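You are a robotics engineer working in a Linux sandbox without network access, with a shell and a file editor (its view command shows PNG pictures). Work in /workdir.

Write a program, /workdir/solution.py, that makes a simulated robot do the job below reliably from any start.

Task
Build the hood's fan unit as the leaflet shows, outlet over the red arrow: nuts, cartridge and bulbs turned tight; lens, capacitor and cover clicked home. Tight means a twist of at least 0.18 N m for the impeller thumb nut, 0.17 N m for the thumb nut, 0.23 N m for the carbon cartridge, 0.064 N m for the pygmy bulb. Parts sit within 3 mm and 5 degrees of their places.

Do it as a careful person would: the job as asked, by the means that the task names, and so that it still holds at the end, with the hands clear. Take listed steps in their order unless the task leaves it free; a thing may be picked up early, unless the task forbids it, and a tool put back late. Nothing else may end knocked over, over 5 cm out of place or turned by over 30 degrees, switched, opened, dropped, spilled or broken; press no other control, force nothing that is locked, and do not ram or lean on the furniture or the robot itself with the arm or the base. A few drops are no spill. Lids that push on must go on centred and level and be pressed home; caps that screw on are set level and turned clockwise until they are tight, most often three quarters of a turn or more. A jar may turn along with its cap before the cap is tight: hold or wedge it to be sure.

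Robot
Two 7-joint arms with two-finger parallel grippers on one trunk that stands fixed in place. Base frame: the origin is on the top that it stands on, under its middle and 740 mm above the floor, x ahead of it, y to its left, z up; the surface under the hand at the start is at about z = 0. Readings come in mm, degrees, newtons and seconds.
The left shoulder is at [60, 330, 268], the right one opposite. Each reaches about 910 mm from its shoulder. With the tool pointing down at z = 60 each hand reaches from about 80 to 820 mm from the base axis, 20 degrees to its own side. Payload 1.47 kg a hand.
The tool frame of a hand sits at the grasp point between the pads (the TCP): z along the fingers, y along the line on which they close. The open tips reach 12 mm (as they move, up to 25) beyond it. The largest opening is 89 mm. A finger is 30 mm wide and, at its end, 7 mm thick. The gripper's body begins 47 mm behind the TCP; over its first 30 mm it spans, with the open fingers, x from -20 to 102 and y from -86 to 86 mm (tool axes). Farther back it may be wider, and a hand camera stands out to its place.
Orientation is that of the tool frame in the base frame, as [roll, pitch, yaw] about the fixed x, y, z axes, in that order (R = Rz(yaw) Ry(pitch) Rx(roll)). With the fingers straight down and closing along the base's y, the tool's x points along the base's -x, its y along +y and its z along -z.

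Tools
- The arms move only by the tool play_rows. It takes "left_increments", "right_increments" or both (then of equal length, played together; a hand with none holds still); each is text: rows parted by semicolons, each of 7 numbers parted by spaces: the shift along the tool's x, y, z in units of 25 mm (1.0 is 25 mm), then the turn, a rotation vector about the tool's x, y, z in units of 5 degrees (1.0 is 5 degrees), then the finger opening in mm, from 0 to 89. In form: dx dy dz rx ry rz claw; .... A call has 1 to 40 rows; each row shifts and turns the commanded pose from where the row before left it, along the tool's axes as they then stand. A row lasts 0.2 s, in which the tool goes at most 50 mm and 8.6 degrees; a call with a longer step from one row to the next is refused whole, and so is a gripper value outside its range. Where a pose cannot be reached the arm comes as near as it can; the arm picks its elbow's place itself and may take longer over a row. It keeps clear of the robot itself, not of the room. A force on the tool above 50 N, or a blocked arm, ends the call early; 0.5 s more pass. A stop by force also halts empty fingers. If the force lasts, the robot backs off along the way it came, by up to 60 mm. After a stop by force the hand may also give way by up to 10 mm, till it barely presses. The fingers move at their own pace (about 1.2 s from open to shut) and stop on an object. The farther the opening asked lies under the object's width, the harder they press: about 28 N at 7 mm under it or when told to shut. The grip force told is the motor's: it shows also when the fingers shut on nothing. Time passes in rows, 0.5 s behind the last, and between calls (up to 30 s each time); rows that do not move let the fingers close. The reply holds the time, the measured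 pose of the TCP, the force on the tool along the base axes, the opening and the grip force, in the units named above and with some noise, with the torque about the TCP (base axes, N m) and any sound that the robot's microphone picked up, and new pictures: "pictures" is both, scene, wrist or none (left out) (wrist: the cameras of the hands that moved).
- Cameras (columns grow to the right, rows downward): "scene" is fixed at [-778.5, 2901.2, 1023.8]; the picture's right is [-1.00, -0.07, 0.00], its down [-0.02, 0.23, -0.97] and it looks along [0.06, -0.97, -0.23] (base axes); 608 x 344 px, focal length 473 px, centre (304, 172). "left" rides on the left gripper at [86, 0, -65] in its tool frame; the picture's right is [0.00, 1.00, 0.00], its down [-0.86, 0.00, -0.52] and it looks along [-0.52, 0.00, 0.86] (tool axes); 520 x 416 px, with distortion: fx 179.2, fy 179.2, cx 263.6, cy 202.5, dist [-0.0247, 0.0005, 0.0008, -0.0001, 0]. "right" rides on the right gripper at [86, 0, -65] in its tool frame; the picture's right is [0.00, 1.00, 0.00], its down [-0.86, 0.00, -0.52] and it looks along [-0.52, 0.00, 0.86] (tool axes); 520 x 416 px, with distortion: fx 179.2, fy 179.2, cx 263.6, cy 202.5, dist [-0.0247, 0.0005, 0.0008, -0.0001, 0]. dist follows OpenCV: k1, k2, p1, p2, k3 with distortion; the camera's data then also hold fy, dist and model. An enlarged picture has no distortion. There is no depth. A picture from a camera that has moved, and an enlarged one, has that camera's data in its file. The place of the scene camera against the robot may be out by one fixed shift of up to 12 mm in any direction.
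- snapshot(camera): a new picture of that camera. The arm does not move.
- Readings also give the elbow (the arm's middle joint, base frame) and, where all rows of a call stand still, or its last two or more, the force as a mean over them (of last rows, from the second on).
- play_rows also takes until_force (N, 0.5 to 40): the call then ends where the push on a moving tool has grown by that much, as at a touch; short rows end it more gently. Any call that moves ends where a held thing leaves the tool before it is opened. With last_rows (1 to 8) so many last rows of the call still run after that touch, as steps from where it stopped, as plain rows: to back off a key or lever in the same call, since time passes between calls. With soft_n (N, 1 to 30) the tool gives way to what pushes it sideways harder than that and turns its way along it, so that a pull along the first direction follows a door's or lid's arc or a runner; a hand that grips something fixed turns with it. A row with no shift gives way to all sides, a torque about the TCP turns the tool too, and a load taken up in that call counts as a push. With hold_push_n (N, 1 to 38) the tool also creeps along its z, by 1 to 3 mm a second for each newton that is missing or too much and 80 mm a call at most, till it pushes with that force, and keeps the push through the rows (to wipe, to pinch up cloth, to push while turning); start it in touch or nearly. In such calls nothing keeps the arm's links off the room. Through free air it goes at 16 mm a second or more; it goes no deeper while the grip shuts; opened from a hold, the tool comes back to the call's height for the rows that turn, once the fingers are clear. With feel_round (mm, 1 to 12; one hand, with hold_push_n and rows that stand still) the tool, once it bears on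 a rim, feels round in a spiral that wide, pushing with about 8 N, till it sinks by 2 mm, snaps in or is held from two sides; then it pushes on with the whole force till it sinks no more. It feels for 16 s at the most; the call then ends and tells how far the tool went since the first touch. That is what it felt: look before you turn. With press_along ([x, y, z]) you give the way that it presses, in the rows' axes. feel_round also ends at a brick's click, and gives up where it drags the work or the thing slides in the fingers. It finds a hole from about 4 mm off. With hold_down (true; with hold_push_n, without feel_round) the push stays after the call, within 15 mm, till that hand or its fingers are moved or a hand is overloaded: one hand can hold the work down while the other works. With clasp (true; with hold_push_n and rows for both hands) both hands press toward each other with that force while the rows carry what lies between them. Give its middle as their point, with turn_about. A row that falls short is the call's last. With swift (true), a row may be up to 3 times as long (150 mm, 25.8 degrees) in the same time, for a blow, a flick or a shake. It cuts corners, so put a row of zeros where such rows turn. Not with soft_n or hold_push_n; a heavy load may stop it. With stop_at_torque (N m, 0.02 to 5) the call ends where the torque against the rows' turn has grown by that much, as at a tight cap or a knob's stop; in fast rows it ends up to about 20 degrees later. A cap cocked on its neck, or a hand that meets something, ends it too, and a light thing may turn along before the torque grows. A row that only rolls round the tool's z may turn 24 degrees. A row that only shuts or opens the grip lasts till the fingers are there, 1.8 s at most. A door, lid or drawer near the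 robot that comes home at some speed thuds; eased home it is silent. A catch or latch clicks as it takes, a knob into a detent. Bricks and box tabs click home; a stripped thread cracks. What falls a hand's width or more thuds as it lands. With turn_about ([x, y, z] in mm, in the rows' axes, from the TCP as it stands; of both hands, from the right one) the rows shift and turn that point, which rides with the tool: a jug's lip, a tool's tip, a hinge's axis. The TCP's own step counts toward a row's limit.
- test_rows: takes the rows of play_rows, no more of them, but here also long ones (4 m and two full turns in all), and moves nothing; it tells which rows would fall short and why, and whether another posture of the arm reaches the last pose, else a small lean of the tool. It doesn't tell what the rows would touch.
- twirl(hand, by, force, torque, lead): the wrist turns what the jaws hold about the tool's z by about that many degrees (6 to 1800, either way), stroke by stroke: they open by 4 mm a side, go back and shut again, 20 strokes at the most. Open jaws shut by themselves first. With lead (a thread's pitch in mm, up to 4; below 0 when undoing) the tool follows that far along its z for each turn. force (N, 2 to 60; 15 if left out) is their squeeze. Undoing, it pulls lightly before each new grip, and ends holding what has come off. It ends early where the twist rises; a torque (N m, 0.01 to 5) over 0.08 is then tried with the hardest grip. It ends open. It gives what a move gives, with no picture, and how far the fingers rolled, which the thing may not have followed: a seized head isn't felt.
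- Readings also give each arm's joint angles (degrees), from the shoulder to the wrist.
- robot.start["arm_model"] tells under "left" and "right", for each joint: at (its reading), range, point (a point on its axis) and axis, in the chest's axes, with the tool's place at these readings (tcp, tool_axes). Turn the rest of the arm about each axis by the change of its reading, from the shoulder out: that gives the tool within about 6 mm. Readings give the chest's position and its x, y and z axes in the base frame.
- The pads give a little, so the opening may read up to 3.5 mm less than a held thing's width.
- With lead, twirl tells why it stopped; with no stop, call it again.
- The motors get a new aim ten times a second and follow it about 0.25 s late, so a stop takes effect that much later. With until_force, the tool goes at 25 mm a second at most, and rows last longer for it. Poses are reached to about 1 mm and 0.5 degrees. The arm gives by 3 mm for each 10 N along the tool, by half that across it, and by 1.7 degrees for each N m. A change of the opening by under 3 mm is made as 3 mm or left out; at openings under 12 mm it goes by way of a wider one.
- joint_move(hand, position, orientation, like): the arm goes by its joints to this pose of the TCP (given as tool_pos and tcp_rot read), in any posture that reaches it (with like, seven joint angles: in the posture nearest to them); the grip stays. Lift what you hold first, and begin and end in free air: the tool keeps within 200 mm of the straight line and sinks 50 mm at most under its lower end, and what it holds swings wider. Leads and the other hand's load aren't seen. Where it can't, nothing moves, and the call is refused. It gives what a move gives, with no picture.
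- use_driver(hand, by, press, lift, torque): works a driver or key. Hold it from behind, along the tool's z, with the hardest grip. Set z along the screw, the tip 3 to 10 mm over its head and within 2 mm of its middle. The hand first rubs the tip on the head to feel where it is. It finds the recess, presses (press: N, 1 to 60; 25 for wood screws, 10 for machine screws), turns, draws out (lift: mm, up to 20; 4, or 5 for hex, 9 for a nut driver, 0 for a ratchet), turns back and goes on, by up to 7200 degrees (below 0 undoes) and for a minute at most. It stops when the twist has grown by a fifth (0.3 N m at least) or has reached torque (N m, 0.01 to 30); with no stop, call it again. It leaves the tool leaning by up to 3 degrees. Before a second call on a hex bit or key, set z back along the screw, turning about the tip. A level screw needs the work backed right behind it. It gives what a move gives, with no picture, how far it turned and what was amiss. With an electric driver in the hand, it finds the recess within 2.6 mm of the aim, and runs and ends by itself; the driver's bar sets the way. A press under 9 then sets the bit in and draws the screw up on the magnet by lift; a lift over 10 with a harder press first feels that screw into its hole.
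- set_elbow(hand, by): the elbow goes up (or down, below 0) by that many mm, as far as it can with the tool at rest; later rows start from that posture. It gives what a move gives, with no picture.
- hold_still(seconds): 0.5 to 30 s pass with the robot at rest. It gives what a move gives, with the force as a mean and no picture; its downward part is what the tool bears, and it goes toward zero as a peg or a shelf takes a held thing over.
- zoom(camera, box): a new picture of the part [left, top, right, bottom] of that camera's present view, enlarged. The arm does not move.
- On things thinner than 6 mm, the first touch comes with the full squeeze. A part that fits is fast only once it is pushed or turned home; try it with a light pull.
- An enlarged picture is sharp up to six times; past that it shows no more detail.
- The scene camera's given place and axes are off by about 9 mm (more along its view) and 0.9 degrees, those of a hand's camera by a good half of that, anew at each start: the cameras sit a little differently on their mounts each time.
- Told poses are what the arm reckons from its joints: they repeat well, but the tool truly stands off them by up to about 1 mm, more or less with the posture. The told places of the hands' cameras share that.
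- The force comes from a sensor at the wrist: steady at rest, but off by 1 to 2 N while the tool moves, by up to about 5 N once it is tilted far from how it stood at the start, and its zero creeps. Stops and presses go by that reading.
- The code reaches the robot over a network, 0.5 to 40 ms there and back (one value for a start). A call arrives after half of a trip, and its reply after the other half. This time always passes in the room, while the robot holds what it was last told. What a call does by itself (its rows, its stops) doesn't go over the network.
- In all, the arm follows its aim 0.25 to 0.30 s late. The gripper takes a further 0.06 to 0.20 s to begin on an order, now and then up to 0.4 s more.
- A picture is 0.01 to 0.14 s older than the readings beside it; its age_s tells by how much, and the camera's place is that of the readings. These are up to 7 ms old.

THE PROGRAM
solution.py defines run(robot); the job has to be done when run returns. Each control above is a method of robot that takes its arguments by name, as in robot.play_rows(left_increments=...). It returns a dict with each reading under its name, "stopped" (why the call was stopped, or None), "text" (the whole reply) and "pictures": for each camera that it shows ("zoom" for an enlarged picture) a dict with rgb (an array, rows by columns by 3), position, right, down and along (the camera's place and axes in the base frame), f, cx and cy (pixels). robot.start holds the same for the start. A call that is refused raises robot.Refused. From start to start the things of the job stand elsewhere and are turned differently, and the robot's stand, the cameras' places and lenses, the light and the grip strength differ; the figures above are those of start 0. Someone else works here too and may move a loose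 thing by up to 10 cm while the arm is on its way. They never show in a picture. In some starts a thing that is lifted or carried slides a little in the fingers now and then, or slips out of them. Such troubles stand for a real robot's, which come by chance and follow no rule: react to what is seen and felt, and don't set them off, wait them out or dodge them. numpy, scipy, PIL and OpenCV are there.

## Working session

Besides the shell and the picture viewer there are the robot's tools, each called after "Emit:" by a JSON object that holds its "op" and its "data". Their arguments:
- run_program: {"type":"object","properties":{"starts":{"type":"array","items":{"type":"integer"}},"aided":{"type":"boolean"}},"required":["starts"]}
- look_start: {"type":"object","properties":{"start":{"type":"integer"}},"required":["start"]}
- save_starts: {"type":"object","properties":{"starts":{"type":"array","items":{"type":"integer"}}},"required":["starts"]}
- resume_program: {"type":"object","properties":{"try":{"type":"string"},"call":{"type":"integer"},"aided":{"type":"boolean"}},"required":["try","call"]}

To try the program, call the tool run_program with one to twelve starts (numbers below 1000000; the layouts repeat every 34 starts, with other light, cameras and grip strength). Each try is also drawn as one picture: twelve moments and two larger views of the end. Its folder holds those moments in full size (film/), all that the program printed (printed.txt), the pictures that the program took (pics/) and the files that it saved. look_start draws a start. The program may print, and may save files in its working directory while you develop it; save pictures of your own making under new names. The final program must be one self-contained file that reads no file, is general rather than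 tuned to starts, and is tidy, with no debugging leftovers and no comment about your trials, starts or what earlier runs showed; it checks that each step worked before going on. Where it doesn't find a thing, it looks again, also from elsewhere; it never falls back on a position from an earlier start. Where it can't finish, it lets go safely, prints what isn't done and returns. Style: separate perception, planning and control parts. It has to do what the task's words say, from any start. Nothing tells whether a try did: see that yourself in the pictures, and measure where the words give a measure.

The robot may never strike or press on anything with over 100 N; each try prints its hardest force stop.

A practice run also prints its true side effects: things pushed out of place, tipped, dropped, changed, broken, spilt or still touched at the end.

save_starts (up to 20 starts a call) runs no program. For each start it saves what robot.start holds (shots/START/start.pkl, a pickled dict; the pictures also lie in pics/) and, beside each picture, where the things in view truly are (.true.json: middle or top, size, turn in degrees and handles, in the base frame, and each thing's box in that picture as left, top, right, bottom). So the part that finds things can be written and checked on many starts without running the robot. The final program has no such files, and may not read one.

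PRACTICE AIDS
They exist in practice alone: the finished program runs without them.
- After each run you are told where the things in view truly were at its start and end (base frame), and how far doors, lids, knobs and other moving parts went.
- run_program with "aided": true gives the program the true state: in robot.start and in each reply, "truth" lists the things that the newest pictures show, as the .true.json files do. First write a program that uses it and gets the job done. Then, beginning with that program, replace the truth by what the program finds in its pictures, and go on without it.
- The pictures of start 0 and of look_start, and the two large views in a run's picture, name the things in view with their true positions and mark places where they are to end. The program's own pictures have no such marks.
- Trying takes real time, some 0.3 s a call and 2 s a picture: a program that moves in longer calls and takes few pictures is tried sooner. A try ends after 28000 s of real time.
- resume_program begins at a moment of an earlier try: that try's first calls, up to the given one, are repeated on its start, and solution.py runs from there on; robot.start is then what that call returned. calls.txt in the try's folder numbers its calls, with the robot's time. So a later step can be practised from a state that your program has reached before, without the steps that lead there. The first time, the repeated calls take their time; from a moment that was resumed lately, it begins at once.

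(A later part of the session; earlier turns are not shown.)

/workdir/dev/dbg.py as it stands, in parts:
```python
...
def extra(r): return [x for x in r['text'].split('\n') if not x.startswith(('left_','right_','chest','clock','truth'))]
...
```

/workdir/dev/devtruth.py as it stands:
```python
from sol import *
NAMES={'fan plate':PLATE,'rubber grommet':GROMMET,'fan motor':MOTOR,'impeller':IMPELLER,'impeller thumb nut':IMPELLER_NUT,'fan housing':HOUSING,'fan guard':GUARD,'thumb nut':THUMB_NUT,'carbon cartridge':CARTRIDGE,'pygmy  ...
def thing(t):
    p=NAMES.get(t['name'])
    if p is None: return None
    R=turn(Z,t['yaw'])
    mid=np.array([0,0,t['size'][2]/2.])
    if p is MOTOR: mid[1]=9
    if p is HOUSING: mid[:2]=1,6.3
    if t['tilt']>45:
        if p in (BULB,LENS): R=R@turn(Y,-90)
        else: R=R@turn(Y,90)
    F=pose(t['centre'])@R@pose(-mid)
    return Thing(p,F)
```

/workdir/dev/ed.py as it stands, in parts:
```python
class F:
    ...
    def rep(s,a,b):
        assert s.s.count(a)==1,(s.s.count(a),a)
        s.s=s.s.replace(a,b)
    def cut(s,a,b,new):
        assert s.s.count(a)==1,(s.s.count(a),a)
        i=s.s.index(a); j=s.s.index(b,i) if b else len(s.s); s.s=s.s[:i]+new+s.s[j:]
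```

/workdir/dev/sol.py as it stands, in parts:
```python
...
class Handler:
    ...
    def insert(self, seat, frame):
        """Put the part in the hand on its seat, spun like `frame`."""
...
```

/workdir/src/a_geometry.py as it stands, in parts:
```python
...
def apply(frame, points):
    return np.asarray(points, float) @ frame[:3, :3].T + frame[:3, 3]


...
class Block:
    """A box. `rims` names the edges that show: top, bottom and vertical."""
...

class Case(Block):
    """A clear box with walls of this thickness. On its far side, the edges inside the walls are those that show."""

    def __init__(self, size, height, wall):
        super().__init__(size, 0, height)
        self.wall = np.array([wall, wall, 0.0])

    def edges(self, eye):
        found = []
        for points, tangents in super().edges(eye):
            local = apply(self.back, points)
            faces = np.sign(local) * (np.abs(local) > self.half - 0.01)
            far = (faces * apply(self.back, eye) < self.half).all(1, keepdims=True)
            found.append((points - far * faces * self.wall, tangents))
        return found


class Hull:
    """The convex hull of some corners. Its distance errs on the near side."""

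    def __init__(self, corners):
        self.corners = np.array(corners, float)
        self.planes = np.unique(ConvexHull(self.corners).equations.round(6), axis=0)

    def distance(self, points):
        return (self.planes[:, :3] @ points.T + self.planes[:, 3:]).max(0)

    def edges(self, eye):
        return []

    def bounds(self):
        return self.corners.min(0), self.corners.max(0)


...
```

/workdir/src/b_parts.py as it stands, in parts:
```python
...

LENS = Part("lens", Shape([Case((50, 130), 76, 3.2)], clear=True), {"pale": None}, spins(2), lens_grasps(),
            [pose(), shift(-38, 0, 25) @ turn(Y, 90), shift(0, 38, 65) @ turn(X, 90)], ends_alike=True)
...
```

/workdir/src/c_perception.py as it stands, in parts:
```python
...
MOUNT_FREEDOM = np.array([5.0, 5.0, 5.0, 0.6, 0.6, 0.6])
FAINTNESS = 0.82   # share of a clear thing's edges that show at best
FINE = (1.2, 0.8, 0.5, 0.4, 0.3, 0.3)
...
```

```bash
cd /workdir; python - <<'E'
import sys; sys.path.insert(0,'dev')
from ed import F
with F('src/a_geometry.py') as f:
    f.cut('class Case(Block):','class Hull:','''class Case(Block):
    """A clear box, open below. Its outer edges show on the near side only, those of its hollow on all sides."""

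    def __init__(self, size, height, wall, roof):
        super().__init__(size, 0, height)
        self.hollow = Block(np.subtract(size, 2 * wall), 0, height - roof)

    def edges(self, eye):
        def faces_eye(edge):
            middle = apply(self.back, edge[0].mean(0))
            return (np.sign(middle) * apply(self.back, eye) > self.half)[np.abs(middle) > self.half - 0.01].any()

        return [*filter(faces_eye, super().edges(eye)), *self.hollow.edges(eye)]


''')
with F('src/b_parts.py') as f:
    f.rep('Case((50, 130), 76, 3.2)','Case((50, 130), 76, 3, 4)')
with F('src/c_perception.py') as f:
    f.rep('FAINTNESS = 0.82 ','FAINTNESS = 0.74 ')
E
python dev/build.py; awk '/SAVED before grommet 1/{p=1} p' runs/042_start185/printed.txt | cut -c1-190 | head -48;  awk '/SAVED before capacitor/{p=1} p' runs/042_start185/printed.txt | cut -c1-190 | sed -n '18,28p'; grep -n "" runs/042_start185/calls.txt | sed -n '105,125p' | tr '\n' '|'
```

```text
[90 82] #### SAVED before grommet 1 real 259 cpu 35 mem 356
[90 82] == grommet 1 left 0 0.056 0.006 True
[93 114] no glide True
[97 123] confirm grommet [-1.05 -2.41] 0.94 84 0.0
[99 127] confirm grommet [-0.35 -0.33] 0.94 84 0.037
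[101 131] gripped [ 0.03  0.27 -0.6 ] 15.2 17.8 17.2 [ 0.5  0.3 -0.2]
[102 131] confirm grommet [-1.79 -0.7 ] 0.87 46 0.208
[106 136] in hand [-0.17 -0.07 -0.04] [0.16 0.66 0.01] 0.911 45
[107 136] plate [-1.42  0.38 -0.02] [0.   0.   0.02] 0.755 816
[109 138] pushed 3 [-0.26 -0.67 20.41] [0.1 0.2 0.4]
grommet 1: the left arm did not get through: out of reach
grommet 1: the left arm did not get through: out of reach
grommet 1: the left arm did not get through: out of reach
grommet 1: the left arm did not get through: out of reach
grommet 1: the left arm did not get through: out of reach
grommet 1: the left arm did not get through: out of reach
grommet 1: the left arm did not get through: out of reach
grommet 1: the left arm did not get through: out of reach
grommet 1: the left arm did not get through: out of reach
grommet 1: the left arm did not get through: out of reach
grommet 1: the left arm did not get through: out of reach
[156 222] in hand [-0.2   0.04 -0.13] [-0.08 -2.22 -0.01] 0.674 46
[159 227] set down 0.264
[164 232] REFUSED joint_move was refused: it found no way there; nothing moved
[166 237] no glide True
[179 246] plate match [ 1.4  -0.49] 0.984 2952
[180 251] no glide True
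[199 262] leads [(0.84, [372.0, 381.0, 5.0], 0, 18), (0.53, [216.0, 296.0, 15.0], 22, 18)]
[208 282] examined 3 0.822 [372.26 380.82   7.32] 1.304 5
[208 282] confirm grommet [-0.24  0.09] 0.988 256 0.057
[208 282] confirm grommet [0.36 0.69] 1.0 221 0.065
[208 282] sighted []
[208 282] sighted []
[208 282] sighted []
[208 282] == grommet 1 right 0 2.886 0.324 True
[211 291] no glide True
[211 291] REFUSED joint_move was refused: it found no way there; nothing moved
[216 301] confirm grommet [ 1.98 -1.27] 0.976 85 0.0
[219 306] confirm grommet [ 0.17 -0.11] 0.941 85 0.0
[221 309] gripped [-0.11  0.75 -0.1 ] 14.8 17.8 16.4 [-0.2  0.3  0.1]
[222 309] confirm grommet [-0.39 -0.61] 0.622 45 0.075
[226 315] in hand [-0.5  -0.05  0.11] [0.1  1.48 0.01] 0.674 46
[227 315] plate [ 1.17 -0.42  0.36] [-0.   -0.   -0.05] 0.985 864
[229 318] pushed 3 [ 0.36 -0.04 18.82] [-0.2  0.3  0.4]
[230 321] STOPPED stopped in row 3 (right hand): it sank and bears again, or is held from two sides; the commanded pose is now the measured one
[231 323] pushed 8 [-0.94 -0.34 -0.18] [-0.1  0.1  0.8]
[235 325] on guide 0 [0.02 0.27 0.16] [-0.  0. -0.] 0.977 43
[235 325] fitted grommet 1 True True [0.02 0.27 0.16]
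[1448 2375] in hand [ 0.69 -0.19  0.16] [ 0.83  0.01 -0.16] 0.756 90
[1449 2375] plate [-3.26  0.56  3.62] [-0.   -0.   -0.23] 0.817 958
[1451 2379] pushed 3 [-0.06 -0.61 12.68] [-0.2 -0.4 -0.1]
[1453 2397] pushed 8 [-0.06 -2.31  0.48] [-0.6  4.7 14.2]
capacitor: the left arm did not get through: out of reach
[1464 2411] REFUSED joint_move was refused: it found no way there; nothing moved
[1466 2418] no glide True
[1479 2427] plate match [ 3.16 -0.8 ] 0.759 3928
[1480 2434] no glide True
[1480 2434] REFUSED joint_move was refused: it found no way there; nothing moved
[1488 2445] on guide 0 [-1.66  0.05 -0.03] [-0. -0.  0.] 0.738 202
105:105 135.5 s play_rows|106:106 135.5 s zoom|107:107 135.6 s zoom|108:108 136.9 s play_rows|109:109 138.2 s play_rows|110:110 155.4 s play_rows|111:111 156.6 s play_rows|112:112 156.6 s test_rows|113:113 158.0 s play_rows|114:114 159.1 s test_rows|115:115 165.8 s play_rows|116:116 165.9 s test_rows|117:117 167.2 s play_rows|118:118 168.3 s test_rows|119:119 170.3 s play_rows|120:120 170.3 s test_rows|121:121 171.7 s play_rows|122:122 172.7 s test_rows|123:123 174.7 s play_rows|124:124 174.7 s test_rows|125:125 176.1 s play_rows|
```

```bash
cd /workdir; awk '/SAVED before grommet 2/{p=1} p' runs/042_start200/printed.txt | grep -v "sighted\|REFUSED\|no glide\|leads\|examined\|confirm motor" | cut -c1-170 | head -50
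```

```text
[138 162] #### SAVED before grommet 2 real 355 cpu 44 mem 356
[138 162] == grommet 2 right 5 38.619 6.156 True
[146 185] confirm grommet [-1.53  0.99] 0.988 85 0.022
grommet 2: the right arm did not get through: out of reach
[150 188] test_rows (row 3: the arm would meet the other arm; short by 13.0 mm and 0.0 degrees; another posture of the arm reaches the last pose)
[175 212] confirm grommet [-0.34 -0.14] 0.921 242 0.152
[175 212] confirm grommet [ 1.26 -1.5 ] 0.917 218 0.124
[175 212] == grommet 2 right 6 45.749 9.256 True
[181 236] confirm grommet [-0.84  1.26] 1.0 53 0.112
grommet 2: the right arm did not get through: out of reach
[219 301] confirm grommet [ 0.41 -0.3 ] 0.65 243 0.037
[219 301] confirm grommet [ 1.26 -1.77] 1.0 219 0.065
[219 301] == grommet 2 left 5 42.289 6.047 True
[227 327] confirm grommet [ 0.27 -0.23] 0.976 85 0.03
grommet 2: the left arm did not get through: out of reach
[260 382] confirm grommet [-0.52  0.38] 1.0 242 0.127
[260 382] confirm grommet [ 1.25 -1.34] 1.0 221 0.086
[260 382] == grommet 2 right 5 50.67 6.156 True
[261 382] test_rows (row 9: the arm would meet the other arm; short by 1.0 mm and 3.0 degrees; another posture of the arm reaches the last pose)
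[265 399] test_rows (row 6: the arm would meet the robot's body; short by 6.0 mm and 0.0 degrees; no clear posture reaches the last pose from here)
grommet 2: the right arm found no way down
[300 462] confirm grommet [ 0.1  -0.15] 1.0 242 0.1
[300 462] confirm grommet [ 1.15 -1.36] 1.0 219 0.081
[300 462] == grommet 2 left 6 47.707 9.558 True
[308 488] confirm grommet [ 0.28 -0.12] 1.0 62 0.246
grommet 2: the left arm did not get through: out of reach
[312 491] test_rows (row 16: joint 1, 3, 4 at its end (1 is at the shoulder); short by 2.0 mm and 4.0 degrees; another posture of the arm reaches the last pose)
[344 550] confirm grommet [ 0.12 -0.17] 1.0 243 0.109
[344 550] confirm grommet [ 1.13 -1.66] 1.0 215 0.086
[344 550] == grommet 2 left 5 54.154 6.047 True
[352 575] confirm grommet [0.3 0.1] 0.965 85 0.022
grommet 2: the left arm did not get through: out of reach
[385 630] confirm grommet [0.01 0.3 ] 1.0 242 0.102
[385 630] confirm grommet [ 1.15 -1.54] 1.0 222 0.068
[385 630] == grommet 2 right 6 57.558 9.256 True
[388 643] confirm grommet [-0.96  1.19] 1.0 53 0.119
grommet 2: the right arm did not get through: out of reach
[426 709] confirm grommet [ 0.09 -0.35] 0.65 243 0.047
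[426 709] confirm grommet [ 0.85 -1.54] 1.0 219 0.072
[426 709] == grommet 2 right 5 62.68 6.156 True
[427 709] test_rows (row 9: the arm would meet the other arm; short by 1.0 mm and 3.0 degrees; another posture of the arm reaches the last pose)
[431 725] test_rows (row 6: the arm would meet the robot's body; short by 6.0 mm and 0.0 degrees; no clear posture reaches the last pose from here)
grommet 2: the right arm found no way down
[466 790] confirm grommet [-0.3   0.31] 1.0 242 0.109
[466 790] confirm grommet [ 1.04 -1.4 ] 1.0 221 0.071
[466 790] == grommet 2 left 6 59.775 9.558 True
[474 814] confirm grommet [ 0.55 -0.26] 1.0 58 0.187
grommet 2: the left arm did not get through: out of reach
[478 818] test_rows (row 16: joint 1, 3, 4 at its end (1 is at the shoulder); short by 2.0 mm and 6.0 degrees; another posture of the arm reaches the last pose)
[511 876] confirm grommet [ 0.16 -0.14] 1.0 243 0.092
```

```bash
cd /workdir; sed -n '134,156p' runs/042_start200/calls.txt | tr '\n' '|'; cat > solution.py <<'E'
import sys
sys.path.insert(0,'/workdir/dev')
from dbg import *
def run(robot):
    print(robot.start['text'][-900:])
    r=robot.play_rows(left_increments="0 0 -0.3 0 0 0 10.3;0 0 -0.3 0 0 0 10.3;0 0 0 0 0 0 10.3;0 0 0 0 0 0 10.3")
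    print(r['left_tool_pos'],r['left_tcp_rot'],r['left_ft_force'],extra(r))
E
```

```text
134 159.3 s play_rows|135 160.7 s play_rows|136 160.7 s test_rows|137 162.1 s play_rows|138 162.1 s zoom|139 171.0 s test_rows|140 172.7 s play_rows|141 177.3 s joint_move|142 180.3 s joint_move|143 183.1 s joint_move|144 183.1 s test_rows|145 185.1 s play_rows|146 185.1 s zoom|147 186.4 s play_rows|148 186.4 s test_rows|149 187.8 s play_rows|150 188.0 s test_rows|151 188.1 s test_rows|152 189.7 s play_rows|153 191.2 s joint_move|154 191.2 s test_rows|155 192.4 s play_rows|156 192.4 s zoom|
```

Emit:
{"op": "resume_program", "data": {"try": "042_start185", "call": 110}}

```text
start 185: the program ran to its end; ended at 157 s after 1 calls; force stops 0; side effects: fu grommet0 is still touched; picture: runs/043_start185/film.png
truly, at the start (base frame, mm): fan plate middle [344.0, -210.0, 60.0], turned -90.0 degrees; rubber grommet middle [219.0, -12.0, 5.0], turned -144.0 degrees; rubber grommet middle [43.0, 89.0, 5.0], turned -97.0 degrees; rubber grommet middle [210.0, 294.0, 5.0], turned 177.0 degrees; fan motor middle [326.0, 19.0, 30.0], turned -94.0 degrees; impeller middle [296.0, 158.0, 18.0], turned -88.0 degrees; fan housing middle [487.0, 177.0, 45.0], turned 11.0 degrees; fan guard middle [202.0, -510.0, 11.0], turned -17.0 degrees; impeller thumb nut middle [135.0, -60.0, 14.0], turned 101.0 degrees; thumb nut middle [240.0, -669.0, 9.0], turned 128.0 degrees; thumb nut middle [595.0, -527.0, 9.0], turned 176.0 degrees; carbon cartridge middle [440.0, -472.0, 20.0], turned 51.0 degrees; pygmy bulb middle [509.0, 8.0, 13.0], turned 166.0 degrees; pygmy bulb middle [515.0, -128.0, 33.0], turned -88.0 degrees; lamp lens middle [469.0, -595.0, 38.0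], turned -90.0 degrees; capacitor middle [518.0, -349.0, 12.0], turned 52.0 degrees
truly, at the end (base frame, mm): fan plate middle [344.0, -210.0, 60.0], turned -90.0 degrees; rubber grommet middle [402.0, -159.0, 44.0], turned -158.0 degrees; rubber grommet middle [43.0, 89.0, 5.0], turned -97.0 degrees; rubber grommet middle [210.0, 294.0, 5.0], turned 177.0 degrees; fan motor middle [326.0, 19.0, 30.0], turned -94.0 degrees; impeller middle [296.0, 158.0, 18.0], turned -88.0 degrees; fan housing middle [487.0, 177.0, 45.0], turned 11.0 degrees; fan guard middle [202.0, -510.0, 11.0], turned -17.0 degrees; impeller thumb nut middle [135.0, -60.0, 14.0], turned 101.0 degrees; thumb nut middle [240.0, -669.0, 9.0], turned 128.0 degrees; thumb nut middle [595.0, -527.0, 9.0], turned 176.0 degrees; carbon cartridge middle [440.0, -472.0, 20.0], turned 51.0 degrees; pygmy bulb middle [509.0, 8.0, 13.0], turned 166.0 degrees; pygmy bulb middle [515.0, -128.0, 33.0], turned -88.0 degrees; lamp lens middle [469.0, -595.0, 38.0], turned -90.0 degrees; capacitor middle [518.0, -349.0, 12.0], turned 52.0 degrees
clock: 155.9
left_tool_pos: [410.7, -157.3, 56.0]
left_tcp_rot: [179.4, 0.5, 59.1]
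left_ft_force: [8.2, 5.6, 6.9]
left_mean force: [-0.15, 1.05, 7.63]
left_ft_torque: [0.02, -0.11, 0.03]
left_width: 14.8
left_grasp_force: 16.7
left_joint angles: [56.7, 36.1, -2.9, 96.0, 2.6, 47.2, 111.7]
left_elbow: [180.0, 151.9, 474.0]
right_tool_pos: [-409.1, -600.2, 340.5]
right_tcp_rot: [179.9, -0.1, -150.1]
right_ft_force: [0.2, 0.5, 0.3]
right_mean force: [0.13, 0.29, 0.06]
right_ft_torque: [-0.08, 0.03, 0.0]
right_width: 88.7
right_grasp_force: 0.1
right_joint angles: [-145.6, 12.9, -5.2, 82.5, 1.1, 84.5, -0.6]
right_elbow: [-39.0, -391.9, 542.1]
left joints allow a turn about the tool's z of: [320.0, -90.0]
the left tool went since the first touch: [1.4, 7.2, -3.4]
chest position: [0.0, 0.1, 267.9]
chest axes: [[1.0, 0.0, 0.0001], [0.0, 1.0, 0.0], [-0.0001, 0.0, 1.0]]
[401.4, -160.8, 65.7] [-180.0, 0.7, 58.5] [0.3, 0.1, -0.1] ["left joints allow a turn about the tool's z of: [320.0, -90.0]"]
```

```bash
cd /workdir && cp dev/devsolution.py solution.py && cat solution.py && wc -l src/*.py && ls runs | tail -15
```

```text
import sys
sys.path.insert(0,'/workdir/dev')
from dbg import *
def run(robot):
    keep_falls(); full(robot)
   281 src/a_geometry.py
   311 src/b_parts.py
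   608 src/c_perception.py
   105 src/d_kinematics.py
   350 src/e_planning.py
   180 src/f_control.py
   649 src/h_job.py
  2484 total
040_start197
040_start198
040_start199
041_start189
042_start179
042_start184
042_start185
042_start186
042_start200
042_start202
042_start203
042_start223
042_start227
042_start230
043_start185
```

```bash
cd /workdir && cat src/f_control.py
```

```text
# =============================================================================
# Control: one arm, its gripper and its camera
# =============================================================================

class Trouble(Exception):
    """A step did not go as it should."""


class Link:
    """The robot, with its latest readings."""

    def __init__(self, robot):
        self.robot, self.readings = robot, robot.start
        self.clicked = False   # whether a catch has been heard

    def call(self, tool, **arguments):
        try:
            reply = getattr(self.robot, tool)(**arguments)
        except self.robot.Refused as refusal:
            raise Trouble(f"{tool} was refused: {refusal}") from None
        if "left_tool_pos" in reply:
            self.readings = reply
            self.clicked |= any("snap" in line or "click" in line for line in reply["text"].splitlines() if "heard" in line)
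        return reply


ROW_SHIFT, ROW_TURN, MOST_ROWS = 25.0, 5.0, 40


class Arm:
    def __init__(self, link, hand):
        self.link, self.hand = link, hand
        start = link.readings
        chest = pose(start["chest position"], np.array(start["chest axes"]).T)
        self.kinematics = Kinematics(start["arm_model"][hand], chest)
        lens = start["pictures"][hand]
        self.focal, self.centre = lens["f"], np.array([lens["cx"], lens["cy"]])
        self.size = np.array(np.shape(lens["rgb"])[1::-1])
        self.eye, self.blinds = Eye(), []
        self.aim = self.tool        # the commanded pose
        self.grip = FULL_OPENING    # the commanded opening

    def reading(self, name):
        return np.array(self.link.readings[f"{self.hand}_{name}"], float)

    @property
    def tool(self):
        return pose(self.reading("tool_pos"), Rotation.from_euler("xyz", self.reading("tcp_rot"), True).as_matrix())

    @property
    def joints(self):
        return self.reading("joint angles")

    @property
    def width(self):
        return float(self.reading("width"))

    def rows(self, path, step, turn_step):
        """Rows along a path of poses, each at most `step` mm and `turn_step` degrees long."""
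        knots = [self.aim, *path]
        turns = [rotation_vector(inverse(a) @ b) for a, b in zip(knots, knots[1:])]
        places = np.array([knot[:3, 3] for knot in knots])
        lengths = np.maximum(np.linalg.norm(np.diff(places, axis=0), axis=1) / step,
                             np.linalg.norm(turns, axis=1) / turn_step)
        marks = np.r_[0, np.cumsum(lengths + 1e-6)]
        rows, before = [], self.aim
        for mark in np.linspace(0, marks[-1], int(marks[-1] - 1e-3) + 2)[1:]:
            i = min(np.searchsorted(marks, mark) - 1, len(turns) - 1)
            share = (mark - marks[i]) / (marks[i + 1] - marks[i])
            after = pose(places[i] + share * (places[i + 1] - places[i]),
                         (knots[i] @ twist(np.r_[0, 0, 0, share * turns[i]]))[:3, :3])
            change, before = inverse(before) @ after, after
            rows.append(np.r_[change[:3, 3] / ROW_SHIFT, rotation_vector(change) / ROW_TURN])
        return rows

    def increments(self, rows):
        text = ";".join(" ".join(f"{value:.6f}" for value in (*row, self.grip)) for row in rows)
        return {f"{self.hand}_increments": text}

    def play(self, rows, **options):
        """Play rows; returns the last reply."""
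        for first in range(0, len(rows), MOST_ROWS):
            batch = rows[first:first + MOST_ROWS]
            reply = self.link.call("play_rows", **self.increments(batch), **options)
            for row in batch:
                self.aim = self.aim @ twist(np.r_[row[:3] * ROW_SHIFT, row[3:] * ROW_TURN])
            if reply["stopped"] or "out of reach" in reply["text"] or "hold_push_n" in options:
                self.aim = self.tool
                break
        return reply

    def move(self, *path, step=42.0, turn_step=8.0, still=1, **options):
        return self.play(self.rows(path, step, turn_step) + [np.zeros(6)] * still, **options)

    def go(self, *path, **options):
        """A move through free air, which has to arrive."""
        reply = self.move(*path, **options)
        if reply["stopped"] or np.linalg.norm(self.tool[:3, 3] - path[-1][:3, 3]) > 6:
            raise Trouble(f"the {self.hand} arm did not get through: {reply['stopped'] or 'out of reach'}")

    def reaches(self, *path):
        stretch = 1 + len(self.rows(path, 42.0, 8.0)) // MOST_ROWS
        reply = self.link.call("test_rows", **self.increments(self.rows(path, 42.0 * stretch, 8.0 * stretch)))
        if "short by" in reply["text"]: log("test_rows", reply["text"][reply["text"].find("(row"):][:150])
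        return "short by" not in reply["text"]

    def jump(self, tool, like=None):
        """Go by the joints, into the easiest posture or one `like` another. Returns whether there was a way."""
        joints = self.kinematics.postures([tool], like)[0][0]
        angles = Rotation.from_matrix(tool[:3, :3]).as_euler("xyz", degrees=True)
        try:
            reply = self.link.call("joint_move", hand=self.hand, position=tool[:3, 3].tolist(),
                                   orientation=angles.tolist(), like=joints.tolist())
        except Trouble:
            return False
        self.aim = tool
        if reply["stopped"]:
            self.aim = self.tool
            raise Trouble(f"the {self.hand} arm was stopped: {reply['stopped']}")
        return True

    def settle(self, tool):
        """Come to a pose as closely as the arm's steps allow, unless something is felt in the way."""
        self.go(tool, step=5.0, until_force=7)
        for _ in range(2):
            error = tool[:3, 3] - self.tool[:3, 3]
            if np.abs(error[:2]).max() < 0.62 and abs(error[2]) < 0.9:
                break
            self.go(pose(np.where(np.abs(error) > 0.55, error, 0)) @ self.aim)
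        self.aim = tool

        self.grip = float(np.clip(opening, 0, FULL_OPENING))
        return self.play([np.zeros(6)] * 2)

    def holding(self):
        """Whether something keeps the fingers from the opening asked."""
        return self.width > self.grip + 1.5

    def twist(self):
        return self.reading("ft_torque")[2]

    def roll(self, angle, pitch=0.0, pace=23.5, still=0, **options):
        """Turn about the tool's z, following a thread of this pitch."""
        count = int(abs(angle) / pace) + 1
        row = np.r_[0, 0, pitch * angle / 360 / ROW_SHIFT, 0, 0, angle / ROW_TURN] / count
        return self.play([row] * count + [np.zeros(6)] * still, **options)

    def lower(self, height, force, step=2.5):
        """Go straight down to this height, or until the push has grown by `force`."""
        return self.move(shift(z=height - self.tool[2, 3]) @ self.aim, step=step, until_force=force, still=0)

    def feel_round(self, width):
        """Feel for a hole below what the hand holds."""
        down = -self.aim[2, :3]
        return self.play([np.zeros(6)] * 3, hold_push_n=8, feel_round=width, press_along=down.tolist())

    def picture(self, box):
        reply = self.link.call("zoom", camera=self.hand, box=[float(value) for value in box])
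        hand = Thing(Part("hand", hand_shape(round(self.width))[1]), self.tool)
        return Picture(reply["pictures"]["zoom"], self.eye, [hand, *self.blinds])

    def look_at(self, points, border=10.0):
        """An enlarged picture that takes in these points, and `border` mm around them."""
        local = apply(inverse(self.tool @ CAMERA @ self.eye.mount), points)
        depth = np.maximum(local[:, 2:], 30)
        slant = local[:, :2] / depth
        low = np.maximum(self.centre + self.focal * (slant - border / depth).min(0), 0)
        high = np.minimum(self.centre + self.focal * (slant + border / depth).max(0), self.size)
        half = self.size / 2 * np.clip(((high - low) / self.size).max(), 1 / 6, 1)
        middle = np.clip((low + high) / 2, half, self.size - half)
        return self.picture([*(middle - half), *(middle + half)])

    def tiles(self):
        """Four enlarged pictures of all that the camera sees ahead of the hand."""
        step = 0.32 * self.size
        corners = [np.array([self.centre[0] + i * step[0], j * step[1]]) for i in (-1, 0) for j in (0, 1)]
        return [self.picture([*corner, *(corner + step)]) for corner in corners]
```

```bash
cd /workdir && cat src/h_job.py | head -330
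```

```text
# =============================================================================
# Control: getting about and looking round
# =============================================================================

def log(*a):
    pass


PASSING_HEIGHT = 105.0   # of an empty hand, over the table
CARRYING_HEIGHT = 45.0   # of a part, so that it hasn't far to fall


class Pilot:
    """Moves one arm at a time, with the other parked."""

    def __init__(self, robot):
        self.link = Link(robot)
        self.arms = {hand: Arm(self.link, hand) for hand in HANDS}
        self.planner = Planner({hand: arm.kinematics for hand, arm in self.arms.items()})
        self.world = World(self.planner.fixtures)
        self.parked = set()
        for arm in self.arms.values():
            arm.blinds = self.planner.fixtures

    def carrying_height(self, thing, start, end):
        """How high to carry a thing: low, but above the loose parts near its way."""
        track = cKDTree(np.linspace(start[:2, 3], end[:2, 3], 20))
        near = [other for other in self.world.loose if other.part.grasps and other is not thing
                and track.query(other.middle[:2])[0] < other.part.shape.reach + thing.part.shape.reach + 110]
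        return max([CARRYING_HEIGHT, *(other.surface()[:, 2].max() + 10 for other in near)])

    def glide(self, arm, tool, load=None, onward=()):
        """Go by rows, if the present posture gets there and on through the poses `onward`. Returns whether it did."""
        body, height = hand_outline(round(arm.grip))[1], PASSING_HEIGHT
        if load:
            body = np.r_[body, apply(load.held, thinned(load.thing.part.shape.surface, 10))]
            height = self.carrying_height(load.thing, arm.aim, tool)
        path = self.planner.route(arm.hand, arm.aim, arm.joints, tool, body, height, self.world.room(load and load.thing))
        if path is None or not arm.reaches(*path, *onward):
            log("no glide", path is None)
            return False
        arm.go(*path, step=35 if load else 45)
        return True

    def rise(self, arm, load=None):
        above = self.planner.clear_above(arm.hand, arm.aim)
        if np.linalg.norm(above[:3, 3] - arm.aim[:3, 3]) > 20 and not self.glide(arm, above, load):
            arm.move(shift(z=above[2, 3] - arm.aim[2, 3]) @ arm.aim, above)

    def swing(self, arm, tool, like=None):
        """Go by the joints from one high pose to another."""
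        side = SIDE[arm.hand]
        if not (arm.jump(tool, like) or any(arm.jump(shift(x, side * y, 340) @ downward(side * 45)) and arm.jump(tool, like)
                                            for x, y in ((330, 560), (400, 200)))):
            raise Trouble(f"the {arm.hand} arm found no way")

    def travel(self, arm, tool, load=None, onward=()):
        """Take the hand to a pose from which it can go `onward`: directly, or else over everything."""
        if not self.glide(arm, tool, load, onward):
            self.rise(arm, load)
            self.swing(arm, self.planner.clear_above(arm.hand, tool), arm.kinematics.postures([tool, *onward])[0][-1])
            if not self.glide(arm, tool, load, onward):
                raise Trouble(f"the {arm.hand} arm found no way down")

    def park(self, arm):
        if arm.hand not in self.parked:
            self.rise(arm)
            self.swing(arm, parking(arm.hand))
            self.parked.add(arm.hand)

    def use(self, hand):
        """The arm of this hand, with the other out of its way."""
        for other in self.arms.values():
            if other.hand != hand:
                self.park(other)
        self.parked.discard(hand)
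        return self.arms[hand]

    def survey(self, x, stops):
        """Pictures of the whole table."""
        pictures = []
        for hand, ys in stops.items():
            arm = self.use(hand)
            arm.grip = FULL_OPENING
            self.rise(arm)
            self.swing(arm, viewpoint(hand, x, ys[0]))
            for y in ys:
                arm.go(viewpoint(hand, x, y))
                pictures += arm.tiles()
            arm.eye.learn_wood([picture for picture in pictures if picture.eye is arm.eye])
        return pictures

    def calibrate(self, hand, survey):
        """Find how a camera sits on its mount, from views of the plate."""
        arm, plate = self.use(hand), self.world.plate
        sweep = self.planner.calibration_sweep(hand, plate, self.world.room())
        if sweep is None:
            raise Trouble(f"the {hand} hand can't get over the plate")
        views = [sweep.tool @ turn(Z, roll) for roll in np.linspace(max(sweep.first, -120), min(sweep.last, 120), 4)]
        self.travel(arm, shift(z=110) @ views[0])
        pictures = [arm.look_at(plate.surface())]
        for view in views:
            arm.go(view)
            pictures += arm.tiles()
        return self.world.fit_mount(pictures, [picture for picture in survey if picture.eye is arm.eye])

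    def take_stock(self):
        """Find the plate, calibrate the cameras on it, and find everything else."""
        pictures = []
        for x, stops in SURVEYS:
            pictures += self.survey(x, stops)
            if self.world.plate is None:
                self.world.find_plate(pictures)
                if self.world.plate and not all(self.calibrate(hand, pictures) for hand in HANDS):
                    self.world.plate = None
            if self.world.plate:
                self.world.review(pictures)
                if not any(part.grasps for part in self.world.missing()):
                    return
        if self.world.plate is None:
            raise Trouble("the plate wasn't found")

    def views(self, target, offsets, count):
        """Take a hand to the easiest few of the places at which its camera has these offsets from `target`."""
        for _, hand, tool in self.planner.lookouts(target, target + np.array(offsets), self.world.room())[:count]:
            arm = self.use(hand)
            arm.grip = FULL_OPENING
            self.travel(arm, tool)
            yield arm

    def check_plate(self):
        offsets = [(*polar(130, angle), 400) for angle in range(0, 360, 60)]
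        pictures = [picture for arm in self.views(self.world.plate.frame[:3, 3], offsets, 2) for picture in arm.tiles()]
        if pictures:
            self.world.follow_plate(pictures)

    def close_views(self, target, count):
        return self.views(target, [(*polar(100, angle), 200) for angle in range(0, 360, 45)], count)

    def seek(self, pictures, part, place, reach):
        """Search pictures for a part that has fallen, and look closely at what may be it."""
        best = None
        for lead in self.world.leads(pictures, part, place, reach)[:3]:
            guess = lead[0].thing
            close = [arm.look_at(guess.surface(), 30) for arm in self.close_views(guess.middle, 3)]
            best = best_first(filter(None, (best, self.world.examine(close or pictures, lead))))[0]
            if best.merit > CERTAIN:
                break
        if best and best.merit > LIKELY:
            self.world.loose.append(best.thing)

    def look_round(self, place, part, fallen):
        """Look afresh at the table round a place, and at all of it if that leaves the part missing."""
        offsets = [(*polar(110, angle), 370) for angle in range(0, 360, 72)]
        pictures = [picture for arm in self.views(place * [1, 1, 0], offsets, 3) for picture in arm.tiles()]
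        if fallen:
            self.seek(pictures, part, place, NEIGHBOURHOOD + part.shape.reach)
        self.world.review(pictures, place)
        for x, stops in SURVEYS:
            if part in self.world.missing():
                pictures = self.survey(x, stops)
                if fallen:
                    self.seek(pictures, part, self.world.plate.middle, WORK_AREA)
                self.world.review(pictures)

    def find_top(self, thing):
        """Look at the ends of a thing, and turn its pose over if its top is at the other one."""
        axis, evidence = thing.frame[:3, 2], 0.0
        angles = range(0, 360, 60) if abs(axis[2]) > 0.9 else heading(axis) + np.array([0, 180, 25, 205, -25, 155])
        for arm in self.views(thing.middle, [(*polar(175, angle), 230) for angle in angles], 3):
            picture = arm.look_at(thing.surface(), 20)
            if self.world.confirm([picture], thing, 4, COARSE) is False:
                raise Trouble(f"the {thing.part.name} isn't where it was")
            evidence += uprightness(picture, thing, self.world.things(thing))
            log("ends", thing.part.name, end_hues(picture, thing, self.world.things(thing)), evidence)
            if abs(evidence) > 0.7:
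                break
        if evidence < 0:
            thing.frame = thing.frame @ shift(z=thing.part.shape.high[2]) @ turn(X, 180)


# =============================================================================
# Control: the job
# =============================================================================

LOOK_HEIGHT = 85.0    # over a grasp
ASTRAY = 6.0          # how far beside its guide a part has missed it
SEATED = 2.7          # how far above its seat a part may seem to be
PATIENCE = 12         # troubles in one step


@dataclass
class Load:
    """A part in a hand."""
    arm: Arm
    thing: Thing
    hold: Hold          # how and where it was taken
    held: np.ndarray    # the part in the tool frame

    def follow(self):
        self.thing.frame = self.arm.tool @ self.held

    def tool_for(self, frame):
        return frame @ inverse(self.held)

    def check(self):
        if not self.arm.holding():
            raise Trouble(f"the {self.thing.part.name} slipped out")


class Handler:
    """Takes parts up, carries them and puts them where they belong."""

    def __init__(self, pilot):
        self.pilot, self.world, self.planner = pilot, pilot.world, pilot.planner
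        self.arm, self.load = None, None
        self.target = None   # the pose at which the hand has its present task

    def reach(self, hand, tool, opening, height):
        """Take an empty hand to a height over a pose."""
        self.arm, self.target = self.pilot.use(hand), tool
        self.arm.grip = opening
        self.pilot.travel(self.arm, shift(z=height) @ tool, onward=[tool])

    def pick(self, thing, hold):
        grasp, part, thing.frame = hold.grasp, thing.part, hold.frame
        self.reach(hold.hand, hold.tool, grasp.opening, LOOK_HEIGHT)
        tips = apply(hold.tool, [0, 0, finger_reach(grasp.width)])[2]
        arm, hover = self.arm, min(thing.surface()[:, 2].max() - tips + 12, 55)
        for doubt, spreads in ((5, COARSE), (2, CLOSE)):
            if self.world.confirm([arm.look_at(thing.surface(), 2 * doubt + 6)], thing, doubt, spreads) is False:
                self.target = None
                raise Trouble(f"the {part.name} isn't where it was")
            tool = thing.frame @ grasp.frame
            if self.world.room(thing).hand_gap(tool, grasp.opening) < -0.5:
                raise Trouble(f"there is no room round the {part.name}")
            if math.dist((shift(z=hover) @ tool)[:3, 3], arm.tool[:3, 3]) > 1.2:
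                arm.settle(shift(z=hover) @ tool)
        arm.lower(tool[2, 3], 6, step=5)
        if arm.tool[2, 3] - tool[2, 3] > 3.5:
            raise Trouble(f"the fingers were stopped above the {part.name}")
        arm.set_grip(grasp.width - part.squeeze)
        log("gripped", arm.tool[:3, 3] - tool[:3, 3], arm.width, grasp.width, arm.reading("grasp_force"), arm.reading("ft_force"))
        if not arm.holding() or abs(arm.width - grasp.width) > 3.5:
            arm.set_grip(grasp.opening)
            raise Trouble(f"the fingers missed the {part.name}")
        self.world.confirm([arm.look_at(thing.surface(), 9)], thing, 1.5, (2, 1.5, *FINE))
        hold.frame = thing.frame
        self.load = Load(arm, thing, hold, inverse(arm.tool) @ thing.frame)
        stopped = arm.move(shift(z=30) @ arm.aim, step=5, until_force=11)["stopped"]
        self.load.check()
        if stopped:
            arm.go(shift(z=tool[2, 3] - arm.aim[2, 3]) @ arm.aim, step=5)
            self.let_go()
            raise Trouble(f"the {part.name} doesn't come up")

    def carry(self, frame, height):
        """Take the part in the hand to a height over a pose. Returns a picture from which its hold is measured anew."""
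        load, arm, thing = self.load, self.arm, self.load.thing
        self.target = load.tool_for(frame)
        self.pilot.travel(arm, shift(z=height) @ self.target, load, [self.target])
        load.check()
        load.follow()
        picture = arm.look_at(thing.surface(), 14)
        self.world.find_in_hand(picture, thing, arm.tool)
        load.held = inverse(arm.tool) @ thing.frame
        return picture

    def let_go(self):
        self.arm.set_grip(self.load.hold.grasp.opening)
        self.load = None
        self.withdraw()

    def withdraw(self):
        """Raise the hand, after drawing it a little away from an arm's base if that is in its way."""
        aim = self.arm.aim
        away = unit(aim[:2, 3] - self.planner.nearest_base(aim[:2, 3]))
        paths = [(shift(*(gap * away)) @ aim, shift(*(gap * away), 60) @ aim) for gap in (0, 3, 12, 30)]
        self.arm.move(*next((path for path in paths if self.arm.reaches(*path)), paths[0]), step=20)

    def set_down(self, frame):
        self.carry(frame, 40)
        tool = self.load.tool_for(frame)
        self.arm.settle(shift(z=9) @ tool)
        self.arm.lower(tool[2, 3] - 5, 3, step=2)
        log("set down", self.arm.tool[2, 3] - tool[2, 3])
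        if self.arm.tool[2, 3] - tool[2, 3] > 6:
            raise Trouble(f"something lies where the {self.load.thing.part.name} was to be set down")
        self.load.thing.frame = frame
        self.let_go()

    def slide_plate(self, hold, slide):
        self.reach(hold.hand, hold.tool, hold.grasp.opening, LOOK_HEIGHT)
        arm, plate = self.arm, self.world.plate
        arm.settle(hold.tool)
        arm.set_grip(hold.grasp.width - PLATE.squeeze)
        for _ in range(2):   # the arm gives under the drag, so it falls short at first
            lag = (slide @ hold.tool - arm.tool)[:2, 3]
            arm.move(shift(*lag, 2) @ arm.aim, step=4, until_force=38, still=2)
            log("slid", (arm.tool - hold.tool)[:3, 3], slide[:2, 3], arm.reading("ft_force"), arm.width)
        arm.move(arm.tool, step=4)
        plate.frame = shift(*(arm.tool - hold.tool)[:2, 3]) @ plate.frame
        arm.set_grip(hold.grasp.opening)
        self.withdraw()

    def insert(self, seat, frame):
        """Put the part in the hand on its seat, spun like `frame`."""
        load, arm, plate = self.load, self.arm, self.world.plate
        spun = inverse(plate.frame) @ frame
        for width in (3, 5, 7):
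            close = self.carry(plate.frame @ spun, seat.entry + 12)
            fit = fit_edges([close, arm.look_at(plate.surface(), 0)], self.world.assembly(), plate.frame,
                            [2, 2, 1, 0, 0, 0.8], CLOSE, [load.thing])
            log("plate", apply(fit.motion, frame[:3, 3]) - frame[:3, 3], rotation_vector(fit.motion), fit.support, fit.points)
            if fit.support < 0.4:
                raise Trouble("the plate isn't where it was")
            plate.frame = fit.motion @ plate.frame
            tool = load.tool_for(plate.frame @ spun)
            arm.settle(shift(z=seat.entry + 4) @ tool)
            for force, feeling_above in ((3, np.inf), (8, seat.entry - 3.5), (8, 0)):
                if arm.tool[2, 3] - tool[2, 3] > feeling_above:
                    arm.feel_round(width)
                    if math.dist(arm.tool[:2, 3], tool[:2, 3]) > ASTRAY:
                        break
                arm.lower(tool[2, 3] - 3, force)
                log("pushed", force, arm.tool[:3, 3] - tool[:3, 3], arm.reading("ft_force"))
                load.check()
                if arm.tool[2, 3] - tool[2, 3] < seat.gap:
```

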